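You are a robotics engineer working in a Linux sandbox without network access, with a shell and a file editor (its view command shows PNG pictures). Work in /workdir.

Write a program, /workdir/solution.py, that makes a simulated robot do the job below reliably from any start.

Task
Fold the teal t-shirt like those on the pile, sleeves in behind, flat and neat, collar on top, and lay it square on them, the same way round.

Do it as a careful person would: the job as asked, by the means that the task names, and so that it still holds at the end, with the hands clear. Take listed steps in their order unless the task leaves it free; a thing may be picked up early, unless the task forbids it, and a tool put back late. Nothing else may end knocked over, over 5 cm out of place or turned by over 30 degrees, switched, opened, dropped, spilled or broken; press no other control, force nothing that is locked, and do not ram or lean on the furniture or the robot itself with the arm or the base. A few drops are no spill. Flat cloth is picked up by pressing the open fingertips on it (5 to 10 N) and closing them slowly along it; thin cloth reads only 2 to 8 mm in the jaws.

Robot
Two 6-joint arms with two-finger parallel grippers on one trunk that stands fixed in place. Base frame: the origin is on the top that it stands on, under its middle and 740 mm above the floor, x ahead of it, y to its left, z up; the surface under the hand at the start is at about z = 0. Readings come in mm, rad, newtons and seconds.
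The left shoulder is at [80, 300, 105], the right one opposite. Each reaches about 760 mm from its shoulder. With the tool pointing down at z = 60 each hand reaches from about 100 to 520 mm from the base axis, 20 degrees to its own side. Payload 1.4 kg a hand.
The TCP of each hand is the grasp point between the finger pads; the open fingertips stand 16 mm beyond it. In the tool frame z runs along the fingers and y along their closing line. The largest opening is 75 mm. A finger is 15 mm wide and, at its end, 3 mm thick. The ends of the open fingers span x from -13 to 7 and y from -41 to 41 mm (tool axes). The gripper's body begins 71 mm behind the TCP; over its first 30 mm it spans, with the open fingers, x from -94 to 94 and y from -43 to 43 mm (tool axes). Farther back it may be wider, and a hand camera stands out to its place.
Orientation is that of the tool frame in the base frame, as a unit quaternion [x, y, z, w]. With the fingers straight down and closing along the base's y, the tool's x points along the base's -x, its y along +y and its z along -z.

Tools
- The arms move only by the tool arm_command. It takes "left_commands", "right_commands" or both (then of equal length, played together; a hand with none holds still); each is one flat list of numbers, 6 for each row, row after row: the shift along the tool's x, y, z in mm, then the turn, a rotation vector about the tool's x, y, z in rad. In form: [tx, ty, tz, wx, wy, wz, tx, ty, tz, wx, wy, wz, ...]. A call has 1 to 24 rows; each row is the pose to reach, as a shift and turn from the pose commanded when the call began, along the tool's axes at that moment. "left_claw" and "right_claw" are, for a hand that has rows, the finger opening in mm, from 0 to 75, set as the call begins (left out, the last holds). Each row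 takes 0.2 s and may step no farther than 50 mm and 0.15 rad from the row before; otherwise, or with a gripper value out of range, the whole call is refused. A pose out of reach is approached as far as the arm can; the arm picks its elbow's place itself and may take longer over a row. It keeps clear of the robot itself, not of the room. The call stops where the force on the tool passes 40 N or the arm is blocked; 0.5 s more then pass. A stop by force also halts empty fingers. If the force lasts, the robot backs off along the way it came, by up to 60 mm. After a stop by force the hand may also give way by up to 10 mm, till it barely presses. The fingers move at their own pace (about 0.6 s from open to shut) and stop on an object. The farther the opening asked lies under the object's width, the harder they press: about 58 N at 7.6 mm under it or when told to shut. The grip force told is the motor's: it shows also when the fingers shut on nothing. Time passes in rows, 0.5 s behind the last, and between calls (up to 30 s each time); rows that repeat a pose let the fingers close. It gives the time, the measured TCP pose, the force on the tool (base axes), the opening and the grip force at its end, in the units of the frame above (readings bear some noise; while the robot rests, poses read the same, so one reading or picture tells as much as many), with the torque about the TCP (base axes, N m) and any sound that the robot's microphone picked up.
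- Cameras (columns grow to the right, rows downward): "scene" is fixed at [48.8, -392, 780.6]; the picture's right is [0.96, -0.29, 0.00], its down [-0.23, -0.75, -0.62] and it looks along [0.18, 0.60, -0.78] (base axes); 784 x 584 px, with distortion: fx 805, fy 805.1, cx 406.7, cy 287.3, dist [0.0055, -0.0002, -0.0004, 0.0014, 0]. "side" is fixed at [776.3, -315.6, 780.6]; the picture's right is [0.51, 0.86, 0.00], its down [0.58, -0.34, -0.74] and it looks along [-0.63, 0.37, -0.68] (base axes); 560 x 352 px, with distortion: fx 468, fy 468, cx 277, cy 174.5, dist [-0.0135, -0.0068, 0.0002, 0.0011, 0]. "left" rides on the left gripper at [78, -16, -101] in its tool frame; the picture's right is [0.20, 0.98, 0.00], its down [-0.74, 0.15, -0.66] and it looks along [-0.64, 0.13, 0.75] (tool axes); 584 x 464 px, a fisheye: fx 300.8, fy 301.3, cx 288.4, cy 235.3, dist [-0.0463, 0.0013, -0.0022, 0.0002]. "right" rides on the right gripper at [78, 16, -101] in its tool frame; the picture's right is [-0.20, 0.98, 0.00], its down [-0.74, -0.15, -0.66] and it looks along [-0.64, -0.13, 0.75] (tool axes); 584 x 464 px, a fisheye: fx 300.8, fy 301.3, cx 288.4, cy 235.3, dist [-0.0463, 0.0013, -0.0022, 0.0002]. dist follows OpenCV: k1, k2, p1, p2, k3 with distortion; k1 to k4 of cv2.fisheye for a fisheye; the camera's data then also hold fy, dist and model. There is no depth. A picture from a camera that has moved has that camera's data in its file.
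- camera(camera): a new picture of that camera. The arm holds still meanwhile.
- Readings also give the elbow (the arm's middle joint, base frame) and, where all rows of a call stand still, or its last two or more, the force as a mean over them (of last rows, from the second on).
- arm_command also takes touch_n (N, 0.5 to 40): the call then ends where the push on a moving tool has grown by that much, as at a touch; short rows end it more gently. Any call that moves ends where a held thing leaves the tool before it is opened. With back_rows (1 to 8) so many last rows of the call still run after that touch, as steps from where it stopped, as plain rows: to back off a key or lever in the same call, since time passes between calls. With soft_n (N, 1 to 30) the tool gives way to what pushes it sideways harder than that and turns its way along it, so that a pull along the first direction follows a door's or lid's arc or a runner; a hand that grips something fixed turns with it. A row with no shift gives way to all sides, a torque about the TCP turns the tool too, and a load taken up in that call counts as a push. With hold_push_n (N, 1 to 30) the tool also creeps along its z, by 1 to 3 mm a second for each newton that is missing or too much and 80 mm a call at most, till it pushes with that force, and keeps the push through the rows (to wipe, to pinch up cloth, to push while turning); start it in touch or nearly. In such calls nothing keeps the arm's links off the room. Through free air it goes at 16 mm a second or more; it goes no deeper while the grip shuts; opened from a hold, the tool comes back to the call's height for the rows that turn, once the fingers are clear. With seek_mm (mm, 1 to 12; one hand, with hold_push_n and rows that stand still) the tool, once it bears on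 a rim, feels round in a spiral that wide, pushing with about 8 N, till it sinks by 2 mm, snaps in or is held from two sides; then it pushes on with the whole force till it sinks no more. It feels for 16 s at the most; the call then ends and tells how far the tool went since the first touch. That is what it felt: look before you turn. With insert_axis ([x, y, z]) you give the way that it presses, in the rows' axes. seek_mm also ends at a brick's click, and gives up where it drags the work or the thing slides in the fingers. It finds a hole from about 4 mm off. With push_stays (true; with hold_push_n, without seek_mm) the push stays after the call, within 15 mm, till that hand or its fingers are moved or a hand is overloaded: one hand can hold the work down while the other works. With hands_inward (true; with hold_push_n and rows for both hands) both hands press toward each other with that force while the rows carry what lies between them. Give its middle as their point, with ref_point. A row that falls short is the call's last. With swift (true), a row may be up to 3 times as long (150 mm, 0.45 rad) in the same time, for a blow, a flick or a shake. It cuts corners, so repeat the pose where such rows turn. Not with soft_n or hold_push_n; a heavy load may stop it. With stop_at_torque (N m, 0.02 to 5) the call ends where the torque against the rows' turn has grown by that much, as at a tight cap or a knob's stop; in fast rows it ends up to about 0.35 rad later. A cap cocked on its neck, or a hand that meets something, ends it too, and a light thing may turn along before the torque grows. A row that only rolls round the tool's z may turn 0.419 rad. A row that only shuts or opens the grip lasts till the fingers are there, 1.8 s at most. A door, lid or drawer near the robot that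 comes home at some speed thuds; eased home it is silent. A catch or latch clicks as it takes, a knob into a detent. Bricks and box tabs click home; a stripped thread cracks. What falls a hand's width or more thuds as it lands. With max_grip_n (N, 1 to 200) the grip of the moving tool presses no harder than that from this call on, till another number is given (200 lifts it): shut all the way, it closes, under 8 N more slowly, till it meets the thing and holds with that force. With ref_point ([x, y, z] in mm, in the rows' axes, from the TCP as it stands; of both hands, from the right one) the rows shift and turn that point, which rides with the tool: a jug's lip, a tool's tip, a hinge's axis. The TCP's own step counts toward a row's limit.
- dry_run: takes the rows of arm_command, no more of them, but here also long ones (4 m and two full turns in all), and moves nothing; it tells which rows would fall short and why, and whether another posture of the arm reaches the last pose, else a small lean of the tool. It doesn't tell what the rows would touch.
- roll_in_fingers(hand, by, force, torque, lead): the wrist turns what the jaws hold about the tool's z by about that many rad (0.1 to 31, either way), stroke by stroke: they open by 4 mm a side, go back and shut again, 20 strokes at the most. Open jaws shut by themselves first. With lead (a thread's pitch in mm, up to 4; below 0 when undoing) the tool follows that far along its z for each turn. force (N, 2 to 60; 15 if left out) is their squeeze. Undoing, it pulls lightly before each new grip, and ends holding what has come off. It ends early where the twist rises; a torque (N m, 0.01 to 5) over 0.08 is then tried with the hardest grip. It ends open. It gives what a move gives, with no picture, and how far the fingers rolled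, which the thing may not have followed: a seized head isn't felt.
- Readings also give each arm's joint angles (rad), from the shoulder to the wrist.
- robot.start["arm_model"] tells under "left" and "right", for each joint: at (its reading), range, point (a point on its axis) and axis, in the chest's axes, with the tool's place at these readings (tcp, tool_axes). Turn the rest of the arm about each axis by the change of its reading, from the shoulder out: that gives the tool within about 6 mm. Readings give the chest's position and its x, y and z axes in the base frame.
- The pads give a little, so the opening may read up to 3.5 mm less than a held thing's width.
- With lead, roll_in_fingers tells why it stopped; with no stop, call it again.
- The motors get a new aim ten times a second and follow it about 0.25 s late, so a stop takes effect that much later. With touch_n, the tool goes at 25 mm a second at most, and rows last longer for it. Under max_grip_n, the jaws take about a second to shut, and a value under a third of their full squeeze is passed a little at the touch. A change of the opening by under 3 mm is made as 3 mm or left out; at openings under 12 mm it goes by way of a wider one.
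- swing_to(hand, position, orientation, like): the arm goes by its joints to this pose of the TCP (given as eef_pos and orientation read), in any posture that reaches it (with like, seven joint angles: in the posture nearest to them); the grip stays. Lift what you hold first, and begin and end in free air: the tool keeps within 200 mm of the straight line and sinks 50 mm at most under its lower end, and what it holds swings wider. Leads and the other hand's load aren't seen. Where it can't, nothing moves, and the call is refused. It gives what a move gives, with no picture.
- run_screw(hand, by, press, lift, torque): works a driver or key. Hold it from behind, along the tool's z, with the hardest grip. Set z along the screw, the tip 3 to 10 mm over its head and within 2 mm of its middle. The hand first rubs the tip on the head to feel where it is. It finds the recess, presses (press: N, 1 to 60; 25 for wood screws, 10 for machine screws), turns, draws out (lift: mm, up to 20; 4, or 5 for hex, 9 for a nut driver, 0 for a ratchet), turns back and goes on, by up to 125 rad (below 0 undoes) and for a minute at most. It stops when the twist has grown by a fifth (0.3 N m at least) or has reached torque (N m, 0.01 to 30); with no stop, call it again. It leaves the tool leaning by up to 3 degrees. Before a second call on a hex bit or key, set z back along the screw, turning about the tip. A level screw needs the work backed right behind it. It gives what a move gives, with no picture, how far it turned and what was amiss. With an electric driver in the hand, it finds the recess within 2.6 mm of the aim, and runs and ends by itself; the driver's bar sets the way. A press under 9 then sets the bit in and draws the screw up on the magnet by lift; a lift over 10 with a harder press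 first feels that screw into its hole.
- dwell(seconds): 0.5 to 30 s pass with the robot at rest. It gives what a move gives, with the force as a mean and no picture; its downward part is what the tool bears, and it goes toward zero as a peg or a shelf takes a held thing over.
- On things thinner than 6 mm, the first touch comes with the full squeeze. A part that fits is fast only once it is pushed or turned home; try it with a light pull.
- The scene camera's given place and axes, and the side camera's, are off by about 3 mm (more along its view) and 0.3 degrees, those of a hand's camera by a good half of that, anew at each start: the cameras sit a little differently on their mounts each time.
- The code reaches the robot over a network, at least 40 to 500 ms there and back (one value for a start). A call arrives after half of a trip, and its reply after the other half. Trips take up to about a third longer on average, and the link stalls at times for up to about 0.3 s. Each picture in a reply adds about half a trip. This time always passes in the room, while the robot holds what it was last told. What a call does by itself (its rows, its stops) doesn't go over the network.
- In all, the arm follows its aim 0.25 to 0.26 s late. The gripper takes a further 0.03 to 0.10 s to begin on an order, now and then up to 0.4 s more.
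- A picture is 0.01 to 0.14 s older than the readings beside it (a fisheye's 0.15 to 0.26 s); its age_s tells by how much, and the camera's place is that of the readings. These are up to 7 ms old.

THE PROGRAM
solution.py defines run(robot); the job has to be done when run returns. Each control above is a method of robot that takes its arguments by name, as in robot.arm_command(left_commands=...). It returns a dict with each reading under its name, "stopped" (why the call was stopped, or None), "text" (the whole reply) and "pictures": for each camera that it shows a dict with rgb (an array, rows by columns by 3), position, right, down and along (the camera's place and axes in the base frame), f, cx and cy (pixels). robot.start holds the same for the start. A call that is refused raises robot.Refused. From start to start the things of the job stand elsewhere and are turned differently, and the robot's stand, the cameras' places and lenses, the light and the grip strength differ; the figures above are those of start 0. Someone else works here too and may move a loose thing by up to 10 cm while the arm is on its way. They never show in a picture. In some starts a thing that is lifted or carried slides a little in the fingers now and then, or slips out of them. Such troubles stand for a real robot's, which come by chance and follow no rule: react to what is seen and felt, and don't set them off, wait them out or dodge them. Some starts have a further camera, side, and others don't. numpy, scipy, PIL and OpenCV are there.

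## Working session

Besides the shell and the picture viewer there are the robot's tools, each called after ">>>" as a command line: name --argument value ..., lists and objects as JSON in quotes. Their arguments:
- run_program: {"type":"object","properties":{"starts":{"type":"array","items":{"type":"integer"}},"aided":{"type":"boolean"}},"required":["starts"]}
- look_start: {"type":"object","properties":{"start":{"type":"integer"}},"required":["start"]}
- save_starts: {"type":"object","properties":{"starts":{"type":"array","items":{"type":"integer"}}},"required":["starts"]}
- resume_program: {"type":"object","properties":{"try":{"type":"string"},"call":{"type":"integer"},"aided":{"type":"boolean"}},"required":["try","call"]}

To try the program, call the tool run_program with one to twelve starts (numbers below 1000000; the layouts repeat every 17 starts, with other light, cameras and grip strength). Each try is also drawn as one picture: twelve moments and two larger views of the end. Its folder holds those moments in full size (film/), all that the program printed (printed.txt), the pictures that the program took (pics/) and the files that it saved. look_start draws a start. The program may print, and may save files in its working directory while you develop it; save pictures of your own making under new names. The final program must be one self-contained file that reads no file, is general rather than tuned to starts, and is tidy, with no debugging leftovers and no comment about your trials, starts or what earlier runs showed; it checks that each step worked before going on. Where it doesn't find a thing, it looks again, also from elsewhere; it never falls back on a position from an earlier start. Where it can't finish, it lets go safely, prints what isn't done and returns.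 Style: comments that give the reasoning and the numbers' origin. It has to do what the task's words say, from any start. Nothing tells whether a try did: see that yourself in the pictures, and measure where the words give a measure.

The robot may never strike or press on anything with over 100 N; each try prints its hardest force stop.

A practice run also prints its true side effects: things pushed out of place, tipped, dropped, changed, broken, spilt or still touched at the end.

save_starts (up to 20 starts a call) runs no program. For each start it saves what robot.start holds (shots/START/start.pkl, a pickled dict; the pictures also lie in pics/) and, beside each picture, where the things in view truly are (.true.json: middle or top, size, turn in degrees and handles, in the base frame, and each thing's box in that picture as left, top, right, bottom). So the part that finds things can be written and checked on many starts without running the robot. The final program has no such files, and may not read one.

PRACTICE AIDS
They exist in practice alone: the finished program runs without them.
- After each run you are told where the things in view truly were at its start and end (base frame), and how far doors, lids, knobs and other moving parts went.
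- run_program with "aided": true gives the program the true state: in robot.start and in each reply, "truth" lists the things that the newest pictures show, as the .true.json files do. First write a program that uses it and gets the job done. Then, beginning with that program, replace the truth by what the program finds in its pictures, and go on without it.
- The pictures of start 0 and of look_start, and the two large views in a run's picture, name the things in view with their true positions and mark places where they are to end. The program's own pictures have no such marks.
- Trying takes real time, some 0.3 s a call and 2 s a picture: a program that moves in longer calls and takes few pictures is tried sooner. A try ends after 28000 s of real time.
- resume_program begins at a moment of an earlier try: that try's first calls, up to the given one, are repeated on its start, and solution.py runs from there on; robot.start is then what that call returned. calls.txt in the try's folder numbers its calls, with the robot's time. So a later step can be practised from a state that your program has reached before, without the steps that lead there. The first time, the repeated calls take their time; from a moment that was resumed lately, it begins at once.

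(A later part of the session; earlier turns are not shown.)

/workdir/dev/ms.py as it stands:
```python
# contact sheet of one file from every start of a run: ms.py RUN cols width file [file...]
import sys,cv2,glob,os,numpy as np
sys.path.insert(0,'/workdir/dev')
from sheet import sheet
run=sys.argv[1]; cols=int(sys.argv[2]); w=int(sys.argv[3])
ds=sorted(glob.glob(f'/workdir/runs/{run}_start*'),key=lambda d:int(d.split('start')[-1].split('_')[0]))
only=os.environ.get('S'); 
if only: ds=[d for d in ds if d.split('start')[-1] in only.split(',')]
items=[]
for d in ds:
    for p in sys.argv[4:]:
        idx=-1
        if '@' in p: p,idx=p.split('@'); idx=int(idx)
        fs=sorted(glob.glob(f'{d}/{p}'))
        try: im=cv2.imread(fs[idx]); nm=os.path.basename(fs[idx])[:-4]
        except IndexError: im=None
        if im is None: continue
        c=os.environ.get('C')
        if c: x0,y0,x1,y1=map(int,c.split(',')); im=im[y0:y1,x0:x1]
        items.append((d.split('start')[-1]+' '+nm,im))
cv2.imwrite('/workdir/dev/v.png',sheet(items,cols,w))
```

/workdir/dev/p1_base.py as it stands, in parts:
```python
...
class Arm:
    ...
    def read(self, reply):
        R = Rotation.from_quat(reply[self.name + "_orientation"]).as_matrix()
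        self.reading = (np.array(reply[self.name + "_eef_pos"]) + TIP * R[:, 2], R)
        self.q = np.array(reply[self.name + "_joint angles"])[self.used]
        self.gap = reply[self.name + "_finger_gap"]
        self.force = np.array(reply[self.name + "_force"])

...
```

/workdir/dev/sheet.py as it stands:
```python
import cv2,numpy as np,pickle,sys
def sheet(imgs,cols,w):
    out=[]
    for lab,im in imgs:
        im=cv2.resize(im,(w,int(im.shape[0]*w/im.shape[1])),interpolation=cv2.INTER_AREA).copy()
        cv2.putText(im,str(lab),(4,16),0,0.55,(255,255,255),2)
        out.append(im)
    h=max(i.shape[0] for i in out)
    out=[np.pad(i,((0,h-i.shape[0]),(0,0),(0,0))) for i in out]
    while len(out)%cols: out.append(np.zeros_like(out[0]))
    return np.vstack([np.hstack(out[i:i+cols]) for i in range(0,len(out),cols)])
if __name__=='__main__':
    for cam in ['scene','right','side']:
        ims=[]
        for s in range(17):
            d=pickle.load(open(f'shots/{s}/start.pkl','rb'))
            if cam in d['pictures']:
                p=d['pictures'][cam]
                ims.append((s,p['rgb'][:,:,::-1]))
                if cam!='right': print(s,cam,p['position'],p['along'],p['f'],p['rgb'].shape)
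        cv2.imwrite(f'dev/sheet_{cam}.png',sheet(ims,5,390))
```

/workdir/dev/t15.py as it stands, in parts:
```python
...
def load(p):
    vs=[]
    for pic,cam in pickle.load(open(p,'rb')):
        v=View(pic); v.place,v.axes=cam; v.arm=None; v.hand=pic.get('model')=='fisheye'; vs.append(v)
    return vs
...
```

>>> run_program --starts '[562,563,564,565,566,567,569,572,574,575,576,577]' --aided true

```text
start 562: the program ran to its end; ended at 124 s after 66 calls; force stops 0; side effects: none; picture: runs/031_start562/film.png
truly, at the start (base frame, mm): teal t-shirt middle [342.0, 78.0, 2.0], its own corners (two of the hem, then the upper outer ends) [[134.0, 273.0, 2.0], [91.0, -57.0, 2.0], [423.0, -187.0, 3.0], [489.0, 313.0, 3.0]], the middle of its top edge [543.0, 52.0, 2.0], 100% lying open; folded yellow t-shirt middle [381.0, -321.0, 31.0], turned -107.0 degrees; folded red t-shirt middle [388.0, -331.0, 10.0], turned -109.0 degrees; button tin middle [670.0, -460.0, 146.0], turned -90.0 degrees; starch tin middle [670.0, 520.0, 159.0], turned -90.0 degrees; soap tin middle [670.0, 650.0, 139.0], turned -90.0 degrees
truly, at the end (base frame, mm): teal t-shirt middle [374.0, -314.0, 58.0], its own corners (two of the hem, then the upper outer ends) [[438.0, -339.0, 49.0], [441.0, -335.0, 59.0], [451.0, -308.0, 61.0], [431.0, -373.0, 66.0]], the middle of its top edge [483.0, -334.0, 43.0], 29% lying open; folded yellow t-shirt middle [381.0, -321.0, 31.0], turned -107.0 degrees; folded red t-shirt middle [388.0, -331.0, 10.0], turned -109.0 degrees; button tin middle [670.0, -460.0, 146.0], turned -90.0 degrees; starch tin middle [670.0, 520.0, 159.0], turned -90.0 degrees

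start 563: the program ran to its end; ended at 140 s after 66 calls; force stops 0; side effects: none; picture: runs/031_start563/film.png
truly, at the start (base frame, mm): teal t-shirt middle [361.0, 81.0, 2.0], its own corners (two of the hem, then the upper outer ends) [[126.0, 242.0, 2.0], [133.0, -91.0, 2.0], [481.0, -168.0, 3.0], [470.0, 336.0, 3.0]], the middle of its top edge [564.0, 86.0, 2.0], 100% lying open; folded yellow t-shirt middle [316.0, -400.0, 31.0], turned -62.0 degrees; folded red t-shirt middle [328.0, -405.0, 10.0], turned -64.0 degrees; button tin middle [670.0, -460.0, 146.0], turned -90.0 degrees; starch tin middle [670.0, 520.0, 159.0], turned -90.0 degrees; soap tin middle [670.0, 650.0, 139.0], turned -90.0 degrees
truly, at the end (base frame, mm): teal t-shirt middle [308.0, -405.0, 60.0], its own corners (two of the hem, then the upper outer ends) [[363.0, -375.0, 46.0], [376.0, -401.0, 50.0], [364.0, -352.0, 43.0], [392.0, -419.0, 64.0]], the middle of its top edge [404.0, -336.0, 43.0], 27% lying open; folded yellow t-shirt middle [316.0, -400.0, 31.0], turned -62.0 degrees; folded red t-shirt middle [328.0, -405.0, 10.0], turned -64.0 degrees; button tin middle [670.0, -460.0, 146.0], turned -90.0 degrees; starch tin middle [670.0, 520.0, 159.0], turned -90.0 degrees

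start 564: the program ran to its end; ended at 120 s after 66 calls; force stops 0; side effects: none; picture: runs/031_start564/film.png
truly, at the start (base frame, mm): teal t-shirt middle [352.0, 36.0, 2.0], its own corners (two of the hem, then the upper outer ends) [[141.0, 228.0, 2.0], [103.0, -103.0, 2.0], [437.0, -227.0, 3.0], [494.0, 274.0, 3.0]], the middle of its top edge [554.0, 13.0, 2.0], 100% lying open; folded yellow t-shirt middle [309.0, -384.0, 31.0], turned -83.0 degrees; folded red t-shirt middle [322.0, -386.0, 10.0], turned -85.0 degrees; starch tin middle [620.0, 470.0, 159.0], turned -90.0 degrees; button tin middle [620.0, -510.0, 146.0], turned -90.0 degrees; soap tin middle [620.0, 600.0, 139.0], turned -90.0 degrees
truly, at the end (base frame, mm): teal t-shirt middle [314.0, -376.0, 59.0], its own corners (two of the hem, then the upper outer ends) [[372.0, -318.0, 48.0], [354.0, -404.0, 43.0], [405.0, -369.0, 44.0], [377.0, -398.0, 54.0]], the middle of its top edge [419.0, -343.0, 42.0], 28% lying open; folded yellow t-shirt middle [309.0, -384.0, 31.0], turned -83.0 degrees; folded red t-shirt middle [322.0, -386.0, 10.0], turned -85.0 degrees; starch tin middle [620.0, 470.0, 159.0], turned -90.0 degrees; button tin middle [620.0, -510.0, 146.0], turned -90.0 degrees; soap tin middle [620.0, 600.0, 139.0], turned -90.0 degrees

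start 565: the program ran to its end; ended at 109 s after 66 calls; force stops 0; side effects: none; picture: runs/031_start565/film.png
truly, at the start (base frame, mm): teal t-shirt middle [402.0, 90.0, 2.0], its own corners (two of the hem, then the upper outer ends) [[134.0, 189.0, 2.0], [223.0, -132.0, 2.0], [579.0, -123.0, 3.0], [445.0, 363.0, 3.0]], the middle of its top edge [597.0, 143.0, 2.0], 100% lying open; folded yellow t-shirt middle [348.0, -330.0, 31.0], turned -66.0 degrees; folded red t-shirt middle [360.0, -333.0, 10.0], turned -69.0 degrees; button tin middle [670.0, -460.0, 146.0], turned -90.0 degrees; starch tin middle [670.0, 520.0, 159.0], turned -90.0 degrees; soap tin middle [670.0, 650.0, 139.0], turned -90.0 degrees
truly, at the end (base frame, mm): teal t-shirt middle [349.0, -335.0, 62.0], its own corners (two of the hem, then the upper outer ends) [[351.0, -273.0, 44.0], [427.0, -322.0, 58.0], [392.0, -312.0, 59.0], [440.0, -283.0, 43.0]], the middle of its top edge [440.0, -292.0, 64.0], 26% lying open; folded yellow t-shirt middle [348.0, -330.0, 31.0], turned -66.0 degrees; folded red t-shirt middle [360.0, -333.0, 10.0], turned -69.0 degrees; button tin middle [670.0, -460.0, 146.0], turned -90.0 degrees

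start 566: the program ran to its end; ended at 121 s after 66 calls; force stops 0; side effects: none; picture: runs/031_start566/film.png
truly, at the start (base frame, mm): teal t-shirt middle [387.0, 105.0, 2.0], its own corners (two of the hem, then the upper outer ends) [[193.0, 314.0, 2.0], [127.0, -12.0, 2.0], [449.0, -165.0, 3.0], [550.0, 329.0, 3.0]], the middle of its top edge [586.0, 64.0, 2.0], 100% lying open; folded yellow t-shirt middle [295.0, -350.0, 31.0], turned -98.0 degrees; folded red t-shirt middle [304.0, -365.0, 10.0], turned -101.0 degrees; button tin middle [670.0, -460.0, 146.0], turned -90.0 degrees; starch tin middle [670.0, 520.0, 159.0], turned -90.0 degrees; soap tin middle [670.0, 650.0, 139.0], turned -90.0 degrees
truly, at the end (base frame, mm): teal t-shirt middle [297.0, -347.0, 58.0], its own corners (two of the hem, then the upper outer ends) [[365.0, -341.0, 47.0], [357.0, -342.0, 59.0], [361.0, -315.0, 63.0], [372.0, -396.0, 54.0]], the middle of its top edge [412.0, -375.0, 36.0], 28% lying open; folded yellow t-shirt middle [295.0, -350.0, 31.0], turned -98.0 degrees; folded red t-shirt middle [304.0, -365.0, 10.0], turned -101.0 degrees; button tin middle [670.0, -460.0, 146.0], turned -90.0 degrees; starch tin middle [670.0, 520.0, 159.0], turned -90.0 degrees

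start 567: the program ran to its end; ended at 133 s after 66 calls; force stops 0; side effects: none; picture: runs/031_start567/film.png
truly, at the start (base frame, mm): teal t-shirt middle [328.0, -55.0, 2.0], its own corners (two of the hem, then the upper outer ends) [[56.0, 32.0, 2.0], [159.0, -285.0, 2.0], [514.0, -260.0, 3.0], [359.0, 220.0, 3.0]], the middle of its top edge [521.0, 7.0, 2.0], 100% lying open; starch tin middle [570.0, 370.0, 159.0], turned -90.0 degrees; soap tin middle [570.0, 500.0, 139.0], turned -90.0 degrees; folded yellow t-shirt middle [261.0, -517.0, 31.0], turned -116.0 degrees; folded red t-shirt middle [265.0, -524.0, 10.0], turned -119.0 degrees; button tin middle [570.0, -610.0, 146.0], turned -90.0 degrees
truly, at the end (base frame, mm): teal t-shirt middle [256.0, -519.0, 59.0], its own corners (two of the hem, then the upper outer ends) [[289.0, -561.0, 43.0], [304.0, -554.0, 71.0], [321.0, -517.0, 61.0], [359.0, -535.0, 43.0]], the middle of its top edge [349.0, -573.0, 46.0], 29% lying open; folded yellow t-shirt middle [261.0, -517.0, 31.0], turned -116.0 degrees; folded red t-shirt middle [265.0, -524.0, 10.0], turned -119.0 degrees; starch tin middle [570.0, 370.0, 159.0], turned -90.0 degrees; soap tin middle [570.0, 500.0, 139.0], turned -90.0 degrees; button tin middle [570.0, -610.0, 146.0], turned -90.0 degrees

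start 569: the program ran to its end; ended at 108 s after 66 calls; force stops 0; side effects: none; picture: runs/031_start569/film.png
truly, at the start (base frame, mm): teal t-shirt middle [397.0, 91.0, 2.0], its own corners (two of the hem, then the upper outer ends) [[159.0, 248.0, 2.0], [172.0, -84.0, 2.0], [522.0, -156.0, 3.0], [502.0, 348.0, 3.0]], the middle of its top edge [600.0, 99.0, 2.0], 100% lying open; folded yellow t-shirt middle [352.0, -386.0, 31.0], turned -68.0 degrees; folded red t-shirt middle [365.0, -389.0, 10.0], turned -70.0 degrees; button tin middle [670.0, -460.0, 146.0], turned -90.0 degrees; starch tin middle [670.0, 520.0, 159.0], turned -90.0 degrees; soap tin middle [670.0, 650.0, 139.0], turned -90.0 degrees
truly, at the end (base frame, mm): teal t-shirt middle [344.0, -390.0, 59.0], its own corners (two of the hem, then the upper outer ends) [[391.0, -369.0, 43.0], [410.0, -394.0, 49.0], [392.0, -357.0, 55.0], [449.0, -346.0, 43.0]], the middle of its top edge [454.0, -362.0, 57.0], 28% lying open; folded yellow t-shirt middle [352.0, -386.0, 31.0], turned -68.0 degrees; folded red t-shirt middle [365.0, -389.0, 10.0], turned -70.0 degrees; button tin middle [670.0, -460.0, 146.0], turned -90.0 degrees; starch tin middle [670.0, 520.0, 159.0], turned -90.0 degrees

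start 572: the program ran to its end; ended at 112 s after 67 calls; force stops 0; side effects: none; picture: runs/031_start572/film.png
truly, at the start (base frame, mm): teal t-shirt middle [382.0, 68.0, 2.0], its own corners (two of the hem, then the upper outer ends) [[112.0, 160.0, 2.0], [209.0, -159.0, 2.0], [565.0, -140.0, 3.0], [418.0, 342.0, 3.0]], the middle of its top edge [576.0, 127.0, 2.0], 100% lying open; folded yellow t-shirt middle [299.0, -408.0, 31.0], turned -76.0 degrees; folded red t-shirt middle [312.0, -407.0, 10.0], turned -78.0 degrees; button tin middle [620.0, -460.0, 146.0], turned -90.0 degrees; starch tin middle [620.0, 520.0, 159.0], turned -90.0 degrees; soap tin middle [620.0, 650.0, 139.0], turned -90.0 degrees
truly, at the end (base frame, mm): teal t-shirt middle [282.0, -418.0, 58.0], its own corners (two of the hem, then the upper outer ends) [[353.0, -389.0, 48.0], [360.0, -404.0, 51.0], [322.0, -348.0, 52.0], [347.0, -433.0, 66.0]], the middle of its top edge [396.0, -403.0, 48.0], 26% lying open; folded yellow t-shirt middle [299.0, -408.0, 31.0], turned -76.0 degrees; folded red t-shirt middle [312.0, -407.0, 10.0], turned -78.0 degrees; button tin middle [620.0, -460.0, 146.0], turned -90.0 degrees; starch tin middle [620.0, 520.0, 159.0], turned -90.0 degrees

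start 574: the program ran to its end; ended at 98 s after 65 calls; force stops 0; side effects: none; picture: runs/031_start574/film.png
truly, at the start (base frame, mm): teal t-shirt middle [337.0, 104.0, 2.0], its own corners (two of the hem, then the upper outer ends) [[53.0, 81.0, 2.0], [269.0, -172.0, 2.0], [588.0, -14.0, 3.0], [261.0, 370.0, 3.0]], the middle of its top edge [491.0, 236.0, 2.0], 100% lying open; folded yellow t-shirt middle [475.0, -335.0, 31.0], turned -13.0 degrees; folded red t-shirt middle [487.0, -330.0, 10.0], turned -16.0 degrees; starch tin middle [177.0, 559.0, 159.0], turned -45.0 degrees
truly, at the end (base frame, mm): teal t-shirt middle [476.0, -328.0, 59.0], its own corners (two of the hem, then the upper outer ends) [[462.0, -266.0, 51.0], [494.0, -297.0, 48.0], [527.0, -218.0, 16.0], [522.0, -279.0, 60.0]], the middle of its top edge [503.0, -222.0, 45.0], 27% lying open; folded yellow t-shirt middle [475.0, -335.0, 31.0], turned -13.0 degrees; folded red t-shirt middle [487.0, -330.0, 10.0], turned -16.0 degrees; starch tin middle [177.0, 559.0, 159.0], turned -45.0 degrees; soap tin middle [85.0, 651.0, 139.0], turned -45.0 degrees

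start 575: the program ran to its end; ended at 141 s after 66 calls; force stops 0; side effects: none; picture: runs/031_start575/film.png
truly, at the start (base frame, mm): teal t-shirt middle [392.0, 85.0, 2.0], its own corners (two of the hem, then the upper outer ends) [[231.0, 321.0, 2.0], [117.0, 8.0, 2.0], [413.0, -191.0, 3.0], [586.0, 283.0, 3.0]], the middle of its top edge [582.0, 16.0, 2.0], 100% lying open; folded yellow t-shirt middle [318.0, -377.0, 31.0], turned -98.0 degrees; folded red t-shirt middle [326.0, -393.0, 10.0], turned -100.0 degrees; button tin middle [670.0, -460.0, 146.0], turned -90.0 degrees; starch tin middle [670.0, 520.0, 159.0], turned -90.0 degrees; soap tin middle [670.0, 650.0, 139.0], turned -90.0 degrees
truly, at the end (base frame, mm): teal t-shirt middle [312.0, -370.0, 57.0], its own corners (two of the hem, then the upper outer ends) [[375.0, -366.0, 52.0], [377.0, -381.0, 48.0], [383.0, -349.0, 54.0], [386.0, -410.0, 55.0]], the middle of its top edge [432.0, -386.0, 42.0], 30% lying open; folded yellow t-shirt middle [318.0, -377.0, 31.0], turned -98.0 degrees; folded red t-shirt middle [326.0, -393.0, 10.0], turned -100.0 degrees; button tin middle [670.0, -460.0, 146.0], turned -90.0 degrees

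start 576: the program ran to its end; ended at 119 s after 65 calls; force stops 0; side effects: none; picture: runs/031_start576/film.png
truly, at the start (base frame, mm): teal t-shirt middle [378.0, 57.0, 2.0], its own corners (two of the hem, then the upper outer ends) [[213.0, 290.0, 2.0], [105.0, -25.0, 2.0], [405.0, -219.0, 3.0], [568.0, 259.0, 3.0]], the middle of its top edge [570.0, -9.0, 2.0], 100% lying open; folded yellow t-shirt middle [271.0, -352.0, 31.0], turned -65.0 degrees; folded red t-shirt middle [283.0, -356.0, 10.0], turned -68.0 degrees; starch tin middle [620.0, 470.0, 159.0], turned -90.0 degrees; button tin middle [620.0, -510.0, 146.0], turned -90.0 degrees; soap tin middle [620.0, 600.0, 139.0], turned -90.0 degrees
truly, at the end (base frame, mm): teal t-shirt middle [290.0, -368.0, 58.0], its own corners (two of the hem, then the upper outer ends) [[328.0, -328.0, 43.0], [354.0, -361.0, 56.0], [328.0, -321.0, 70.0], [388.0, -314.0, 27.0]], the middle of its top edge [397.0, -351.0, 40.0], 28% lying open; folded yellow t-shirt middle [271.0, -352.0, 31.0], turned -65.0 degrees; folded red t-shirt middle [283.0, -356.0, 10.0], turned -68.0 degrees; starch tin middle [620.0, 470.0, 159.0], turned -90.0 degrees; soap tin middle [620.0, 600.0, 139.0], turned -90.0 degrees

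start 577: the program ran to its end; ended at 115 s after 65 calls; force stops 0; side effects: none; picture: runs/031_start577/film.png
truly, at the start (base frame, mm): teal t-shirt middle [382.0, -27.0, 2.0], its own corners (two of the hem, then the upper outer ends) [[192.0, 185.0, 2.0], [120.0, -140.0, 2.0], [439.0, -298.0, 3.0], [548.0, 194.0, 3.0]], the middle of its top edge [580.0, -71.0, 2.0], 100% lying open; folded yellow t-shirt middle [338.0, -437.0, 31.0], turned -85.0 degrees; folded red t-shirt middle [352.0, -441.0, 10.0], turned -88.0 degrees; starch tin middle [670.0, 370.0, 159.0], turned -90.0 degrees; soap tin middle [670.0, 500.0, 139.0], turned -90.0 degrees; button tin middle [670.0, -610.0, 146.0], turned -90.0 degrees
truly, at the end (base frame, mm): teal t-shirt middle [336.0, -447.0, 57.0], its own corners (two of the hem, then the upper outer ends) [[422.0, -414.0, 54.0], [409.0, -450.0, 48.0], [402.0, -438.0, 47.0], [417.0, -465.0, 53.0]], the middle of its top edge [444.0, -442.0, 60.0], 27% lying open; folded yellow t-shirt middle [338.0, -437.0, 31.0], turned -85.0 degrees; folded red t-shirt middle [352.0, -441.0, 10.0], turned -88.0 degrees; starch tin middle [670.0, 370.0, 159.0], turned -90.0 degrees; soap tin middle [670.0, 500.0, 139.0], turned -90.0 degrees
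```

```bash
cd /workdir/dev; cat > sum.sh <<'E'
cd /workdir; for d in runs/$1_start*; do n=${d##*start}; python3 - $d/log.txt $n <<'P'
import sys,re
L=open(sys.argv[1]).read().split('\n'); n=int(sys.argv[2]); g=lambda k:[l for l in L if l.strip().startswith(k)]
sq=lambda s:re.sub(r'\s+',' ',s).replace('.]',']').replace('. ',' ').replace('[ ','[').replace('array','').replace('(','').replace(')','')
sv=[l for l in g('survey') if re.match(r'\s*survey \[-?1, -?1\]',l)]
gaps=[re.findall(r'\], ([\d.]+), ',l) for l in g('shut')]
print(n,'L%d'%(n%17),*[sq(l) for l in g('variant')],sq(g('side')[0])[5:].rsplit('[',1)[0] if g('side') else '','| strip',sq(sv[-1].split('deg)')[1]) if sv else '','| gap',' '.join('/'.join(x) for x in gaps),'|',sq(g('grip')[-1])[5:] if g('grip') else '')
for l in g('RESULT'): print('     ',sq(l)[7:],'top',*re.findall(r'top ([\d.]+)',g('own')[-1] if g('own') else ''))
for l in L:
    if re.search('cut short|Not done|Error',l): print('     !',l[:200])
P
done
E
sh sum.sh 031; cat ../runs/031_start563/log.txt | cut -c1-220; python3 ms.py 031 4 400 end.png
```

```text
562 L1 -1 [0 -60] 10.0  | strip  85.91059 87.6 [[-74., -102], [73., 89]] | gap 4.4/3.7 4.1/3.4 4.1 |  flip 1 pitch -0 [35, 0, 40, 0]
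      [-117.5 -91.7] [109.8 108.3] near [[-110.0, -82.0], [-103.0, 78.0]] turn 1.0 match 85.9 out 0 120.2 top 77.0
     ! cut short: None ['left hand out of reach, approached as far as the arm can: row 3 (row 3: the arm would meet the other arm; short by 9.0 mm and 0.0 rad)']
563 L2 -1 [-0 -90] 20.0  | strip  74.11779 80.2 [[-75., -87], [74., 87]] | gap 4.2/3.7 4.2/4.1 5.8 |  flip -1 pitch -0 [35, 0, 40, 0]
      [-115.3 -90.9] [113.7 102.7] near [[-109.0, -77.0], [-103.0, 72.0]] turn 3.0 match 83.4 out 0 137.0 top 86.0
564 L3 -1 [0 -90] 20.0  | strip  85.13074 82.6 [[-82., -92], [80., 88]] | gap 4.3/3.3 3.3/3.6 4.6 |  flip 1 pitch -9 [25, -9, 10, -14]
      [-116.5 -98.7] [130.3 125.5] near [[-122.0, -28.0], [-107.0, 88.0]] turn -0.3 match 79.6 out 0 117.7 top 87.0
     ! Not done: the packet's size is over 25 mm from the pile's; an edge is over 25 mm from the pile's
565 L4 -1 [0 -30] 10.0  | strip  88.98782 87.9 [[-75., -91], [75., 95]] | gap 4.0/3.6 3.6/4.0 4.3 |  flip -1 pitch -9 [35, 9, 30, 9]
      [-115.9 -94.1] [108.3 126.3] near [[-104.0, -85.0], [-104.0, 45.0]] turn 12.6 match 83.0 out 0 107.1 top 89.0
     ! Not done: the packet's size is over 25 mm from the pile's; an edge is over 25 mm from the pile's
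566 L5 -1 [-0 -120] 0.0  | strip  86.85002 76.0 [[-81., -92], [78., 93]] | gap 4.3/3.5 3.8/3.5 4.6 |  flip 1 pitch 9 [35, 9, 20, 9]
      [-110.1 -99.3] [111.9 98.8] near [[-102.0, -75.0], [-95.0, 76.0]] turn -1.1 match 83.4 out 0 118.1 top 85.0
567 L6 1 [0 30] 5.0  | strip  87.78877 88.1 [[82., 93], [-82., -91]] | gap 4.2/3.9 3.2/3.4 4.8 |  flip -1 pitch -0 [35, 0, 40, 0]
      [-124 -103.8] [110 115.4] near [[-115.0, -78.0], [-107.0, 75.0]] turn 4.3 match 77.3 out 7 129.8 top 85.0
     ! Not done: the packet's size is over 25 mm from the pile's
569 L8 -1 [0 -60] 20.0  | strip  85.36252 83.1 [[-75., -90], [73., 92]] | gap 4.3/3.6 3.6/3.6 4.3 |  flip -1 pitch -0 [40, 0, 40, 0]
      [-127.6 -88.6] [109.1 116.4] near [[-116.0, -83.0], [-115.0, 55.0]] turn 7.2 match 79.1 out 4 106.6 top 88.0
572 L11 -1 [0 -30] 5.0  | strip  80.65835 84.1 [[-75., -89], [73., 87]] | gap 4.0/3.6 3.6/3.6 6.1 |  flip -1 pitch -0 [35, 0, 20, 0]
      [-126.3 -89 ] [107 83.6] near [[-104.0, -87.0], [-117.0, 80.0]] turn -1.3 match 80.8 out 4 110.4 top 85.0
574 L13 -1 [0 -120] 5.0  | strip  89.447 92.5 [[-76., -89], [76., 95]] | gap 4.2/3.8 3.5/3.5 3.8 |  flip -1 pitch 18 [51, -18, 38, -18]
      [-114.6 -112.7] [125.9 112.5] near [[-112.0, -45.0], [-112.0, 80.0]] turn -2.3 match 78.7 out 0 95.2 top 87.0
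     ! Not done: the packet's size is over 25 mm from the pile's
575 L14 -1 [-0 -120] 15.0  | strip  87.64023 85.2 [[-75., -102], [75., 90]] | gap 3.6/3.6 3.6/3.6 4.0 |  flip 1 pitch -0 [30, 0, 30, 0]
      [-116.6 -94 ] [113.7 103 ] near [[-110.0, -84.0], [-111.0, 77.0]] turn 0.4 match 73.9 out 0 138.1 top 77.0
576 L15 -1 [30 -150] 25.0  | strip  87.280594 86.3 [[-74., -94], [73., 95]] | gap 3.7/3.4 3.7/3.4 6.8 |  flip -1 pitch -35 [50, 20, 9, 30]
      [-125.7 -119.2] [129.9 87.1] near [[-107.0, -107.0], [-102.0, 31.0]] turn 0.3 match 85.4 out 0 117.3 top 86.0
     ! Not done: the packet's size is over 25 mm from the pile's
577 L16 -1 [0 -150] 10.0  | strip  87.2006 92.0 [[-74., -95], [73., 95]] | gap 4.3/3.4 3.4/4.0 4.0 |  flip -1 pitch -9 [39, 9, 39, 9]
      [-122 -103] [112.3 98.5] near [[-110.0, -97.0], [-105.0, 67.0]] turn 3.0 match 86.8 out 0 112.4 top 83.0
shirt (133, 74, 1.1 deg) 75.66556 87.2
  pile (319, -404, 30.3 deg) 74.058 76.5 [32.5 45.8]
  pile (318, -401, 28.9 deg) 79.202896 100.0 [20.3 29.1]
side -1 [ -0. -90.] 20.0 [80. 92.] 19.0
 plan True [('right', 11, [184.0, -5.0, 3.0], -1, 10), ('left', 57, [519.0, -11.0, 3.0], -11, 36)]
  hover 2.7 90.9 1207
   shut [('right', [3.0, 2.0, -1.0], 4.2, 6.8), ('left', [5.0, -5.0, 2.0], 3.7, 7.1)]
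   down [('right', [1.0, 6.0, -2.0], 4.1), ('left', [1.0, 2.0, 4.0], 3.7)] 47.2
  survey [-1] (154, -90, 18.8 deg) 83.60429 81.6 [array([-80., -89.])]
  survey [] (153, -90, 18.7 deg) 36.632973 48.2 []
   own [[-4, 170], [6, -7], [372, 5], [343, 258]] z [2, 2, 1, 2] neck [427   6] top 19.0 pile [  54. -345.] None [230.  36.]
side 1 [0. 0.] 0.0 [74.2 92.2] 58.7
 plan True [('right', 2, [177.0, -4.0, 3.0], 22, 0), ('left', 18, [488.0, 121.0, 3.0], 22, 10)]
  hover 4.3 85.7 1471
   shut [('right', [1.0, -2.0, -1.0], 4.2, 5.1), ('left', [-0.0, -2.0, 0.0], 4.1, 7.8)]
   down [('right', [1.0, -0.0, 1.0], 4.1), ('left', [1.0, -5.0, 5.0], 3.9)] 80.8
  survey [-1, 1] (151, -81, 19.1 deg) 74.11779 80.2 [array([-75., -87.]), array([74., 87.])]
  survey [-1] (151, -85, 19.1 deg) 17.215914 49.3 [array([-71., -84.])]
   own [[6, -4], [11, -15], [369, 5], [369, -34]] z [4, 2, 1, 5] neck [425  10] top 25.0 pile [  52. -355.] None [233.   2.]
  pile (319, -401, 29.1 deg) 80.06094 100.0 [17.7 30.6]
carry (151, -82, 19.2 deg) 99.5
 plan True [('right', 11, [342.0, -12.0, 5.0], -71, 0)]
   grip flip -1 pitch -0 [(35, 0), (40, 0)]
  hover 7.1 68.9 930
   shut [('right', [2.0, -0.0, -4.0], 5.8, 6.7)]
  over [3.4 3.5] -0.9 66.8 831
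   down [('right', [1.0, 2.0, 3.0], 5.4)] 127.0
   own [[51, 1], [50, -28], [63, 20], [55, -52]] z [46, 50, 43, 64] neck [106  15] top 86.0 pile [-2.  2.] None [-12.   1.]
RESULT [-115.3  -90.9] [113.7 102.7] near [[-109.0, -77.0], [-103.0, 72.0]] turn 3.0 match 83.4 out 0 137.0
The shirt lies folded on the pile.
```

View /workdir/dev/v.png

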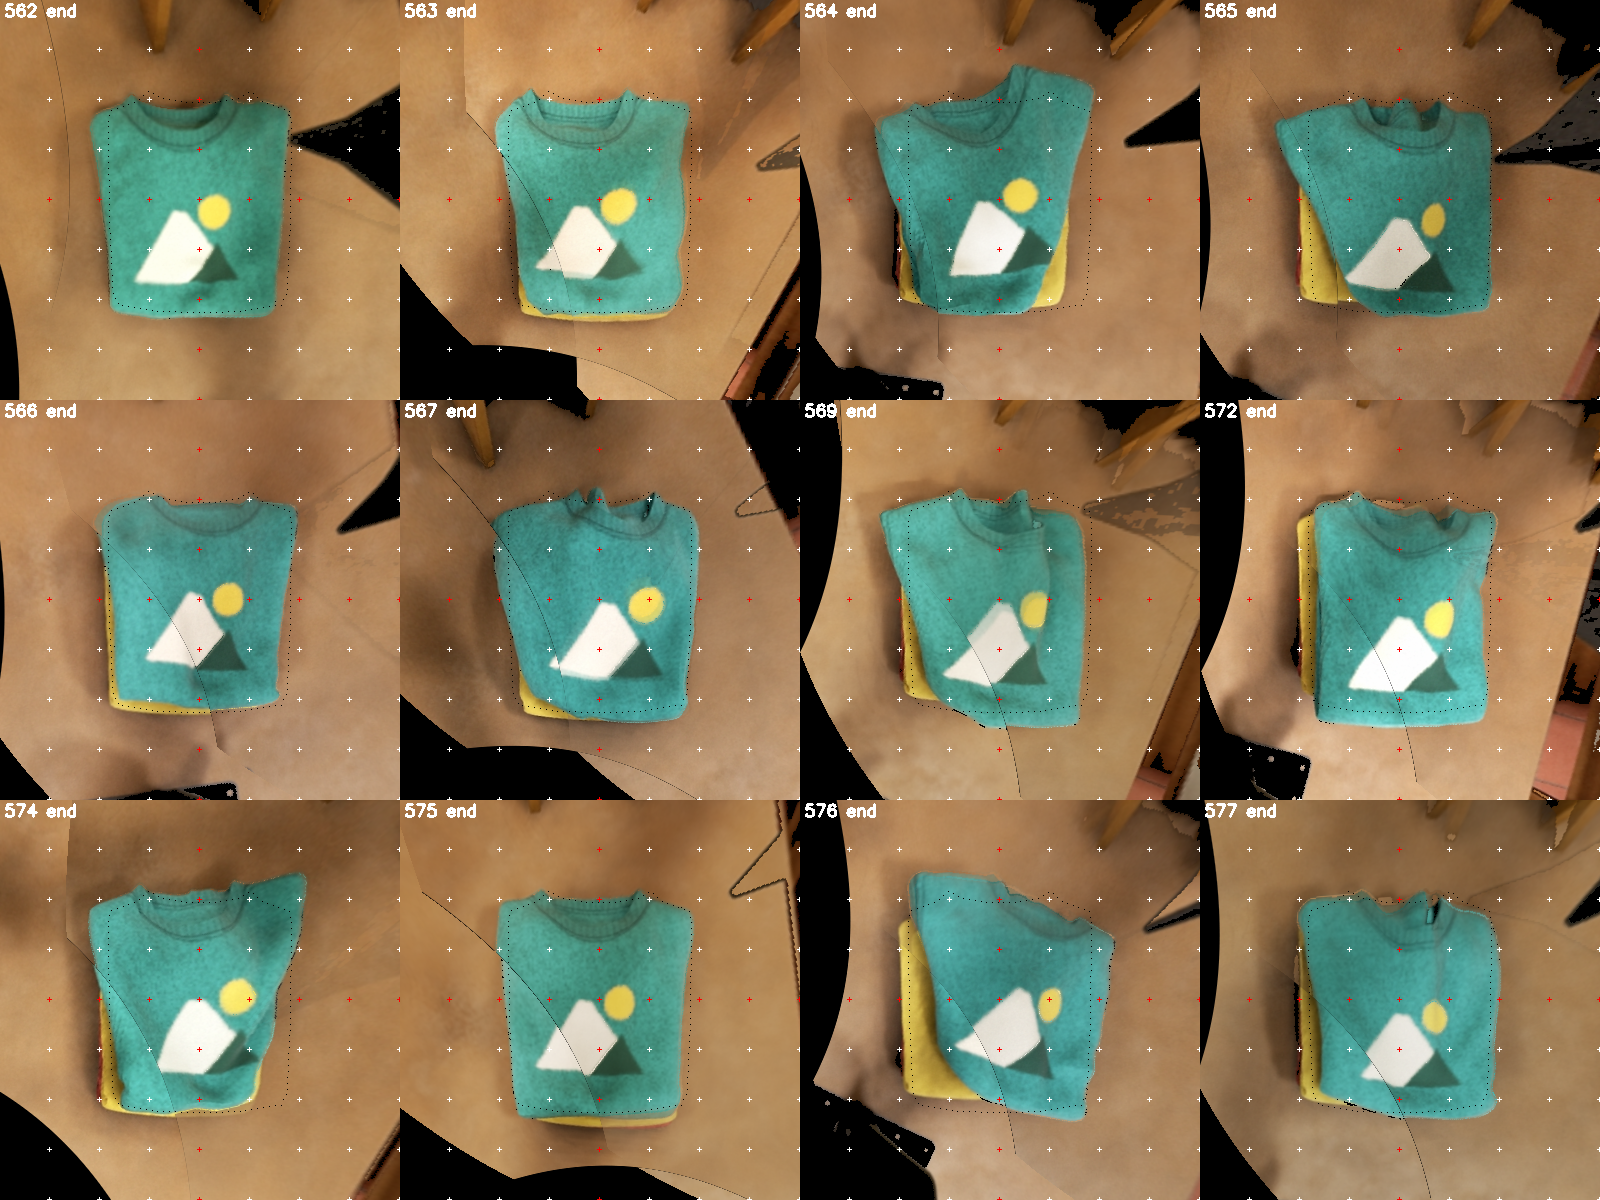

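```bash
cd /workdir/dev; cat > t23.py <<'E'
import pickle,glob,sys,cv2,numpy as np
from sheet import sheet
items=[]
for d in sorted(glob.glob('/workdir/runs/%s_start*'%sys.argv[1])):
    try: V=pickle.load(open(d+'/over.pkl','rb'))
    except: continue
    im=V[int(sys.argv[2])][0]['rgb'][...,::-1]
    items.append((d[-3:],im.copy()))
cv2.imwrite('v.png',sheet(items,4,400))
E
python3 t23.py 031 0; cp v.png v1.png;  C=130,20,430,540 python3 ms.py 031 6 260 a1.png
```

```text
(no output)
```

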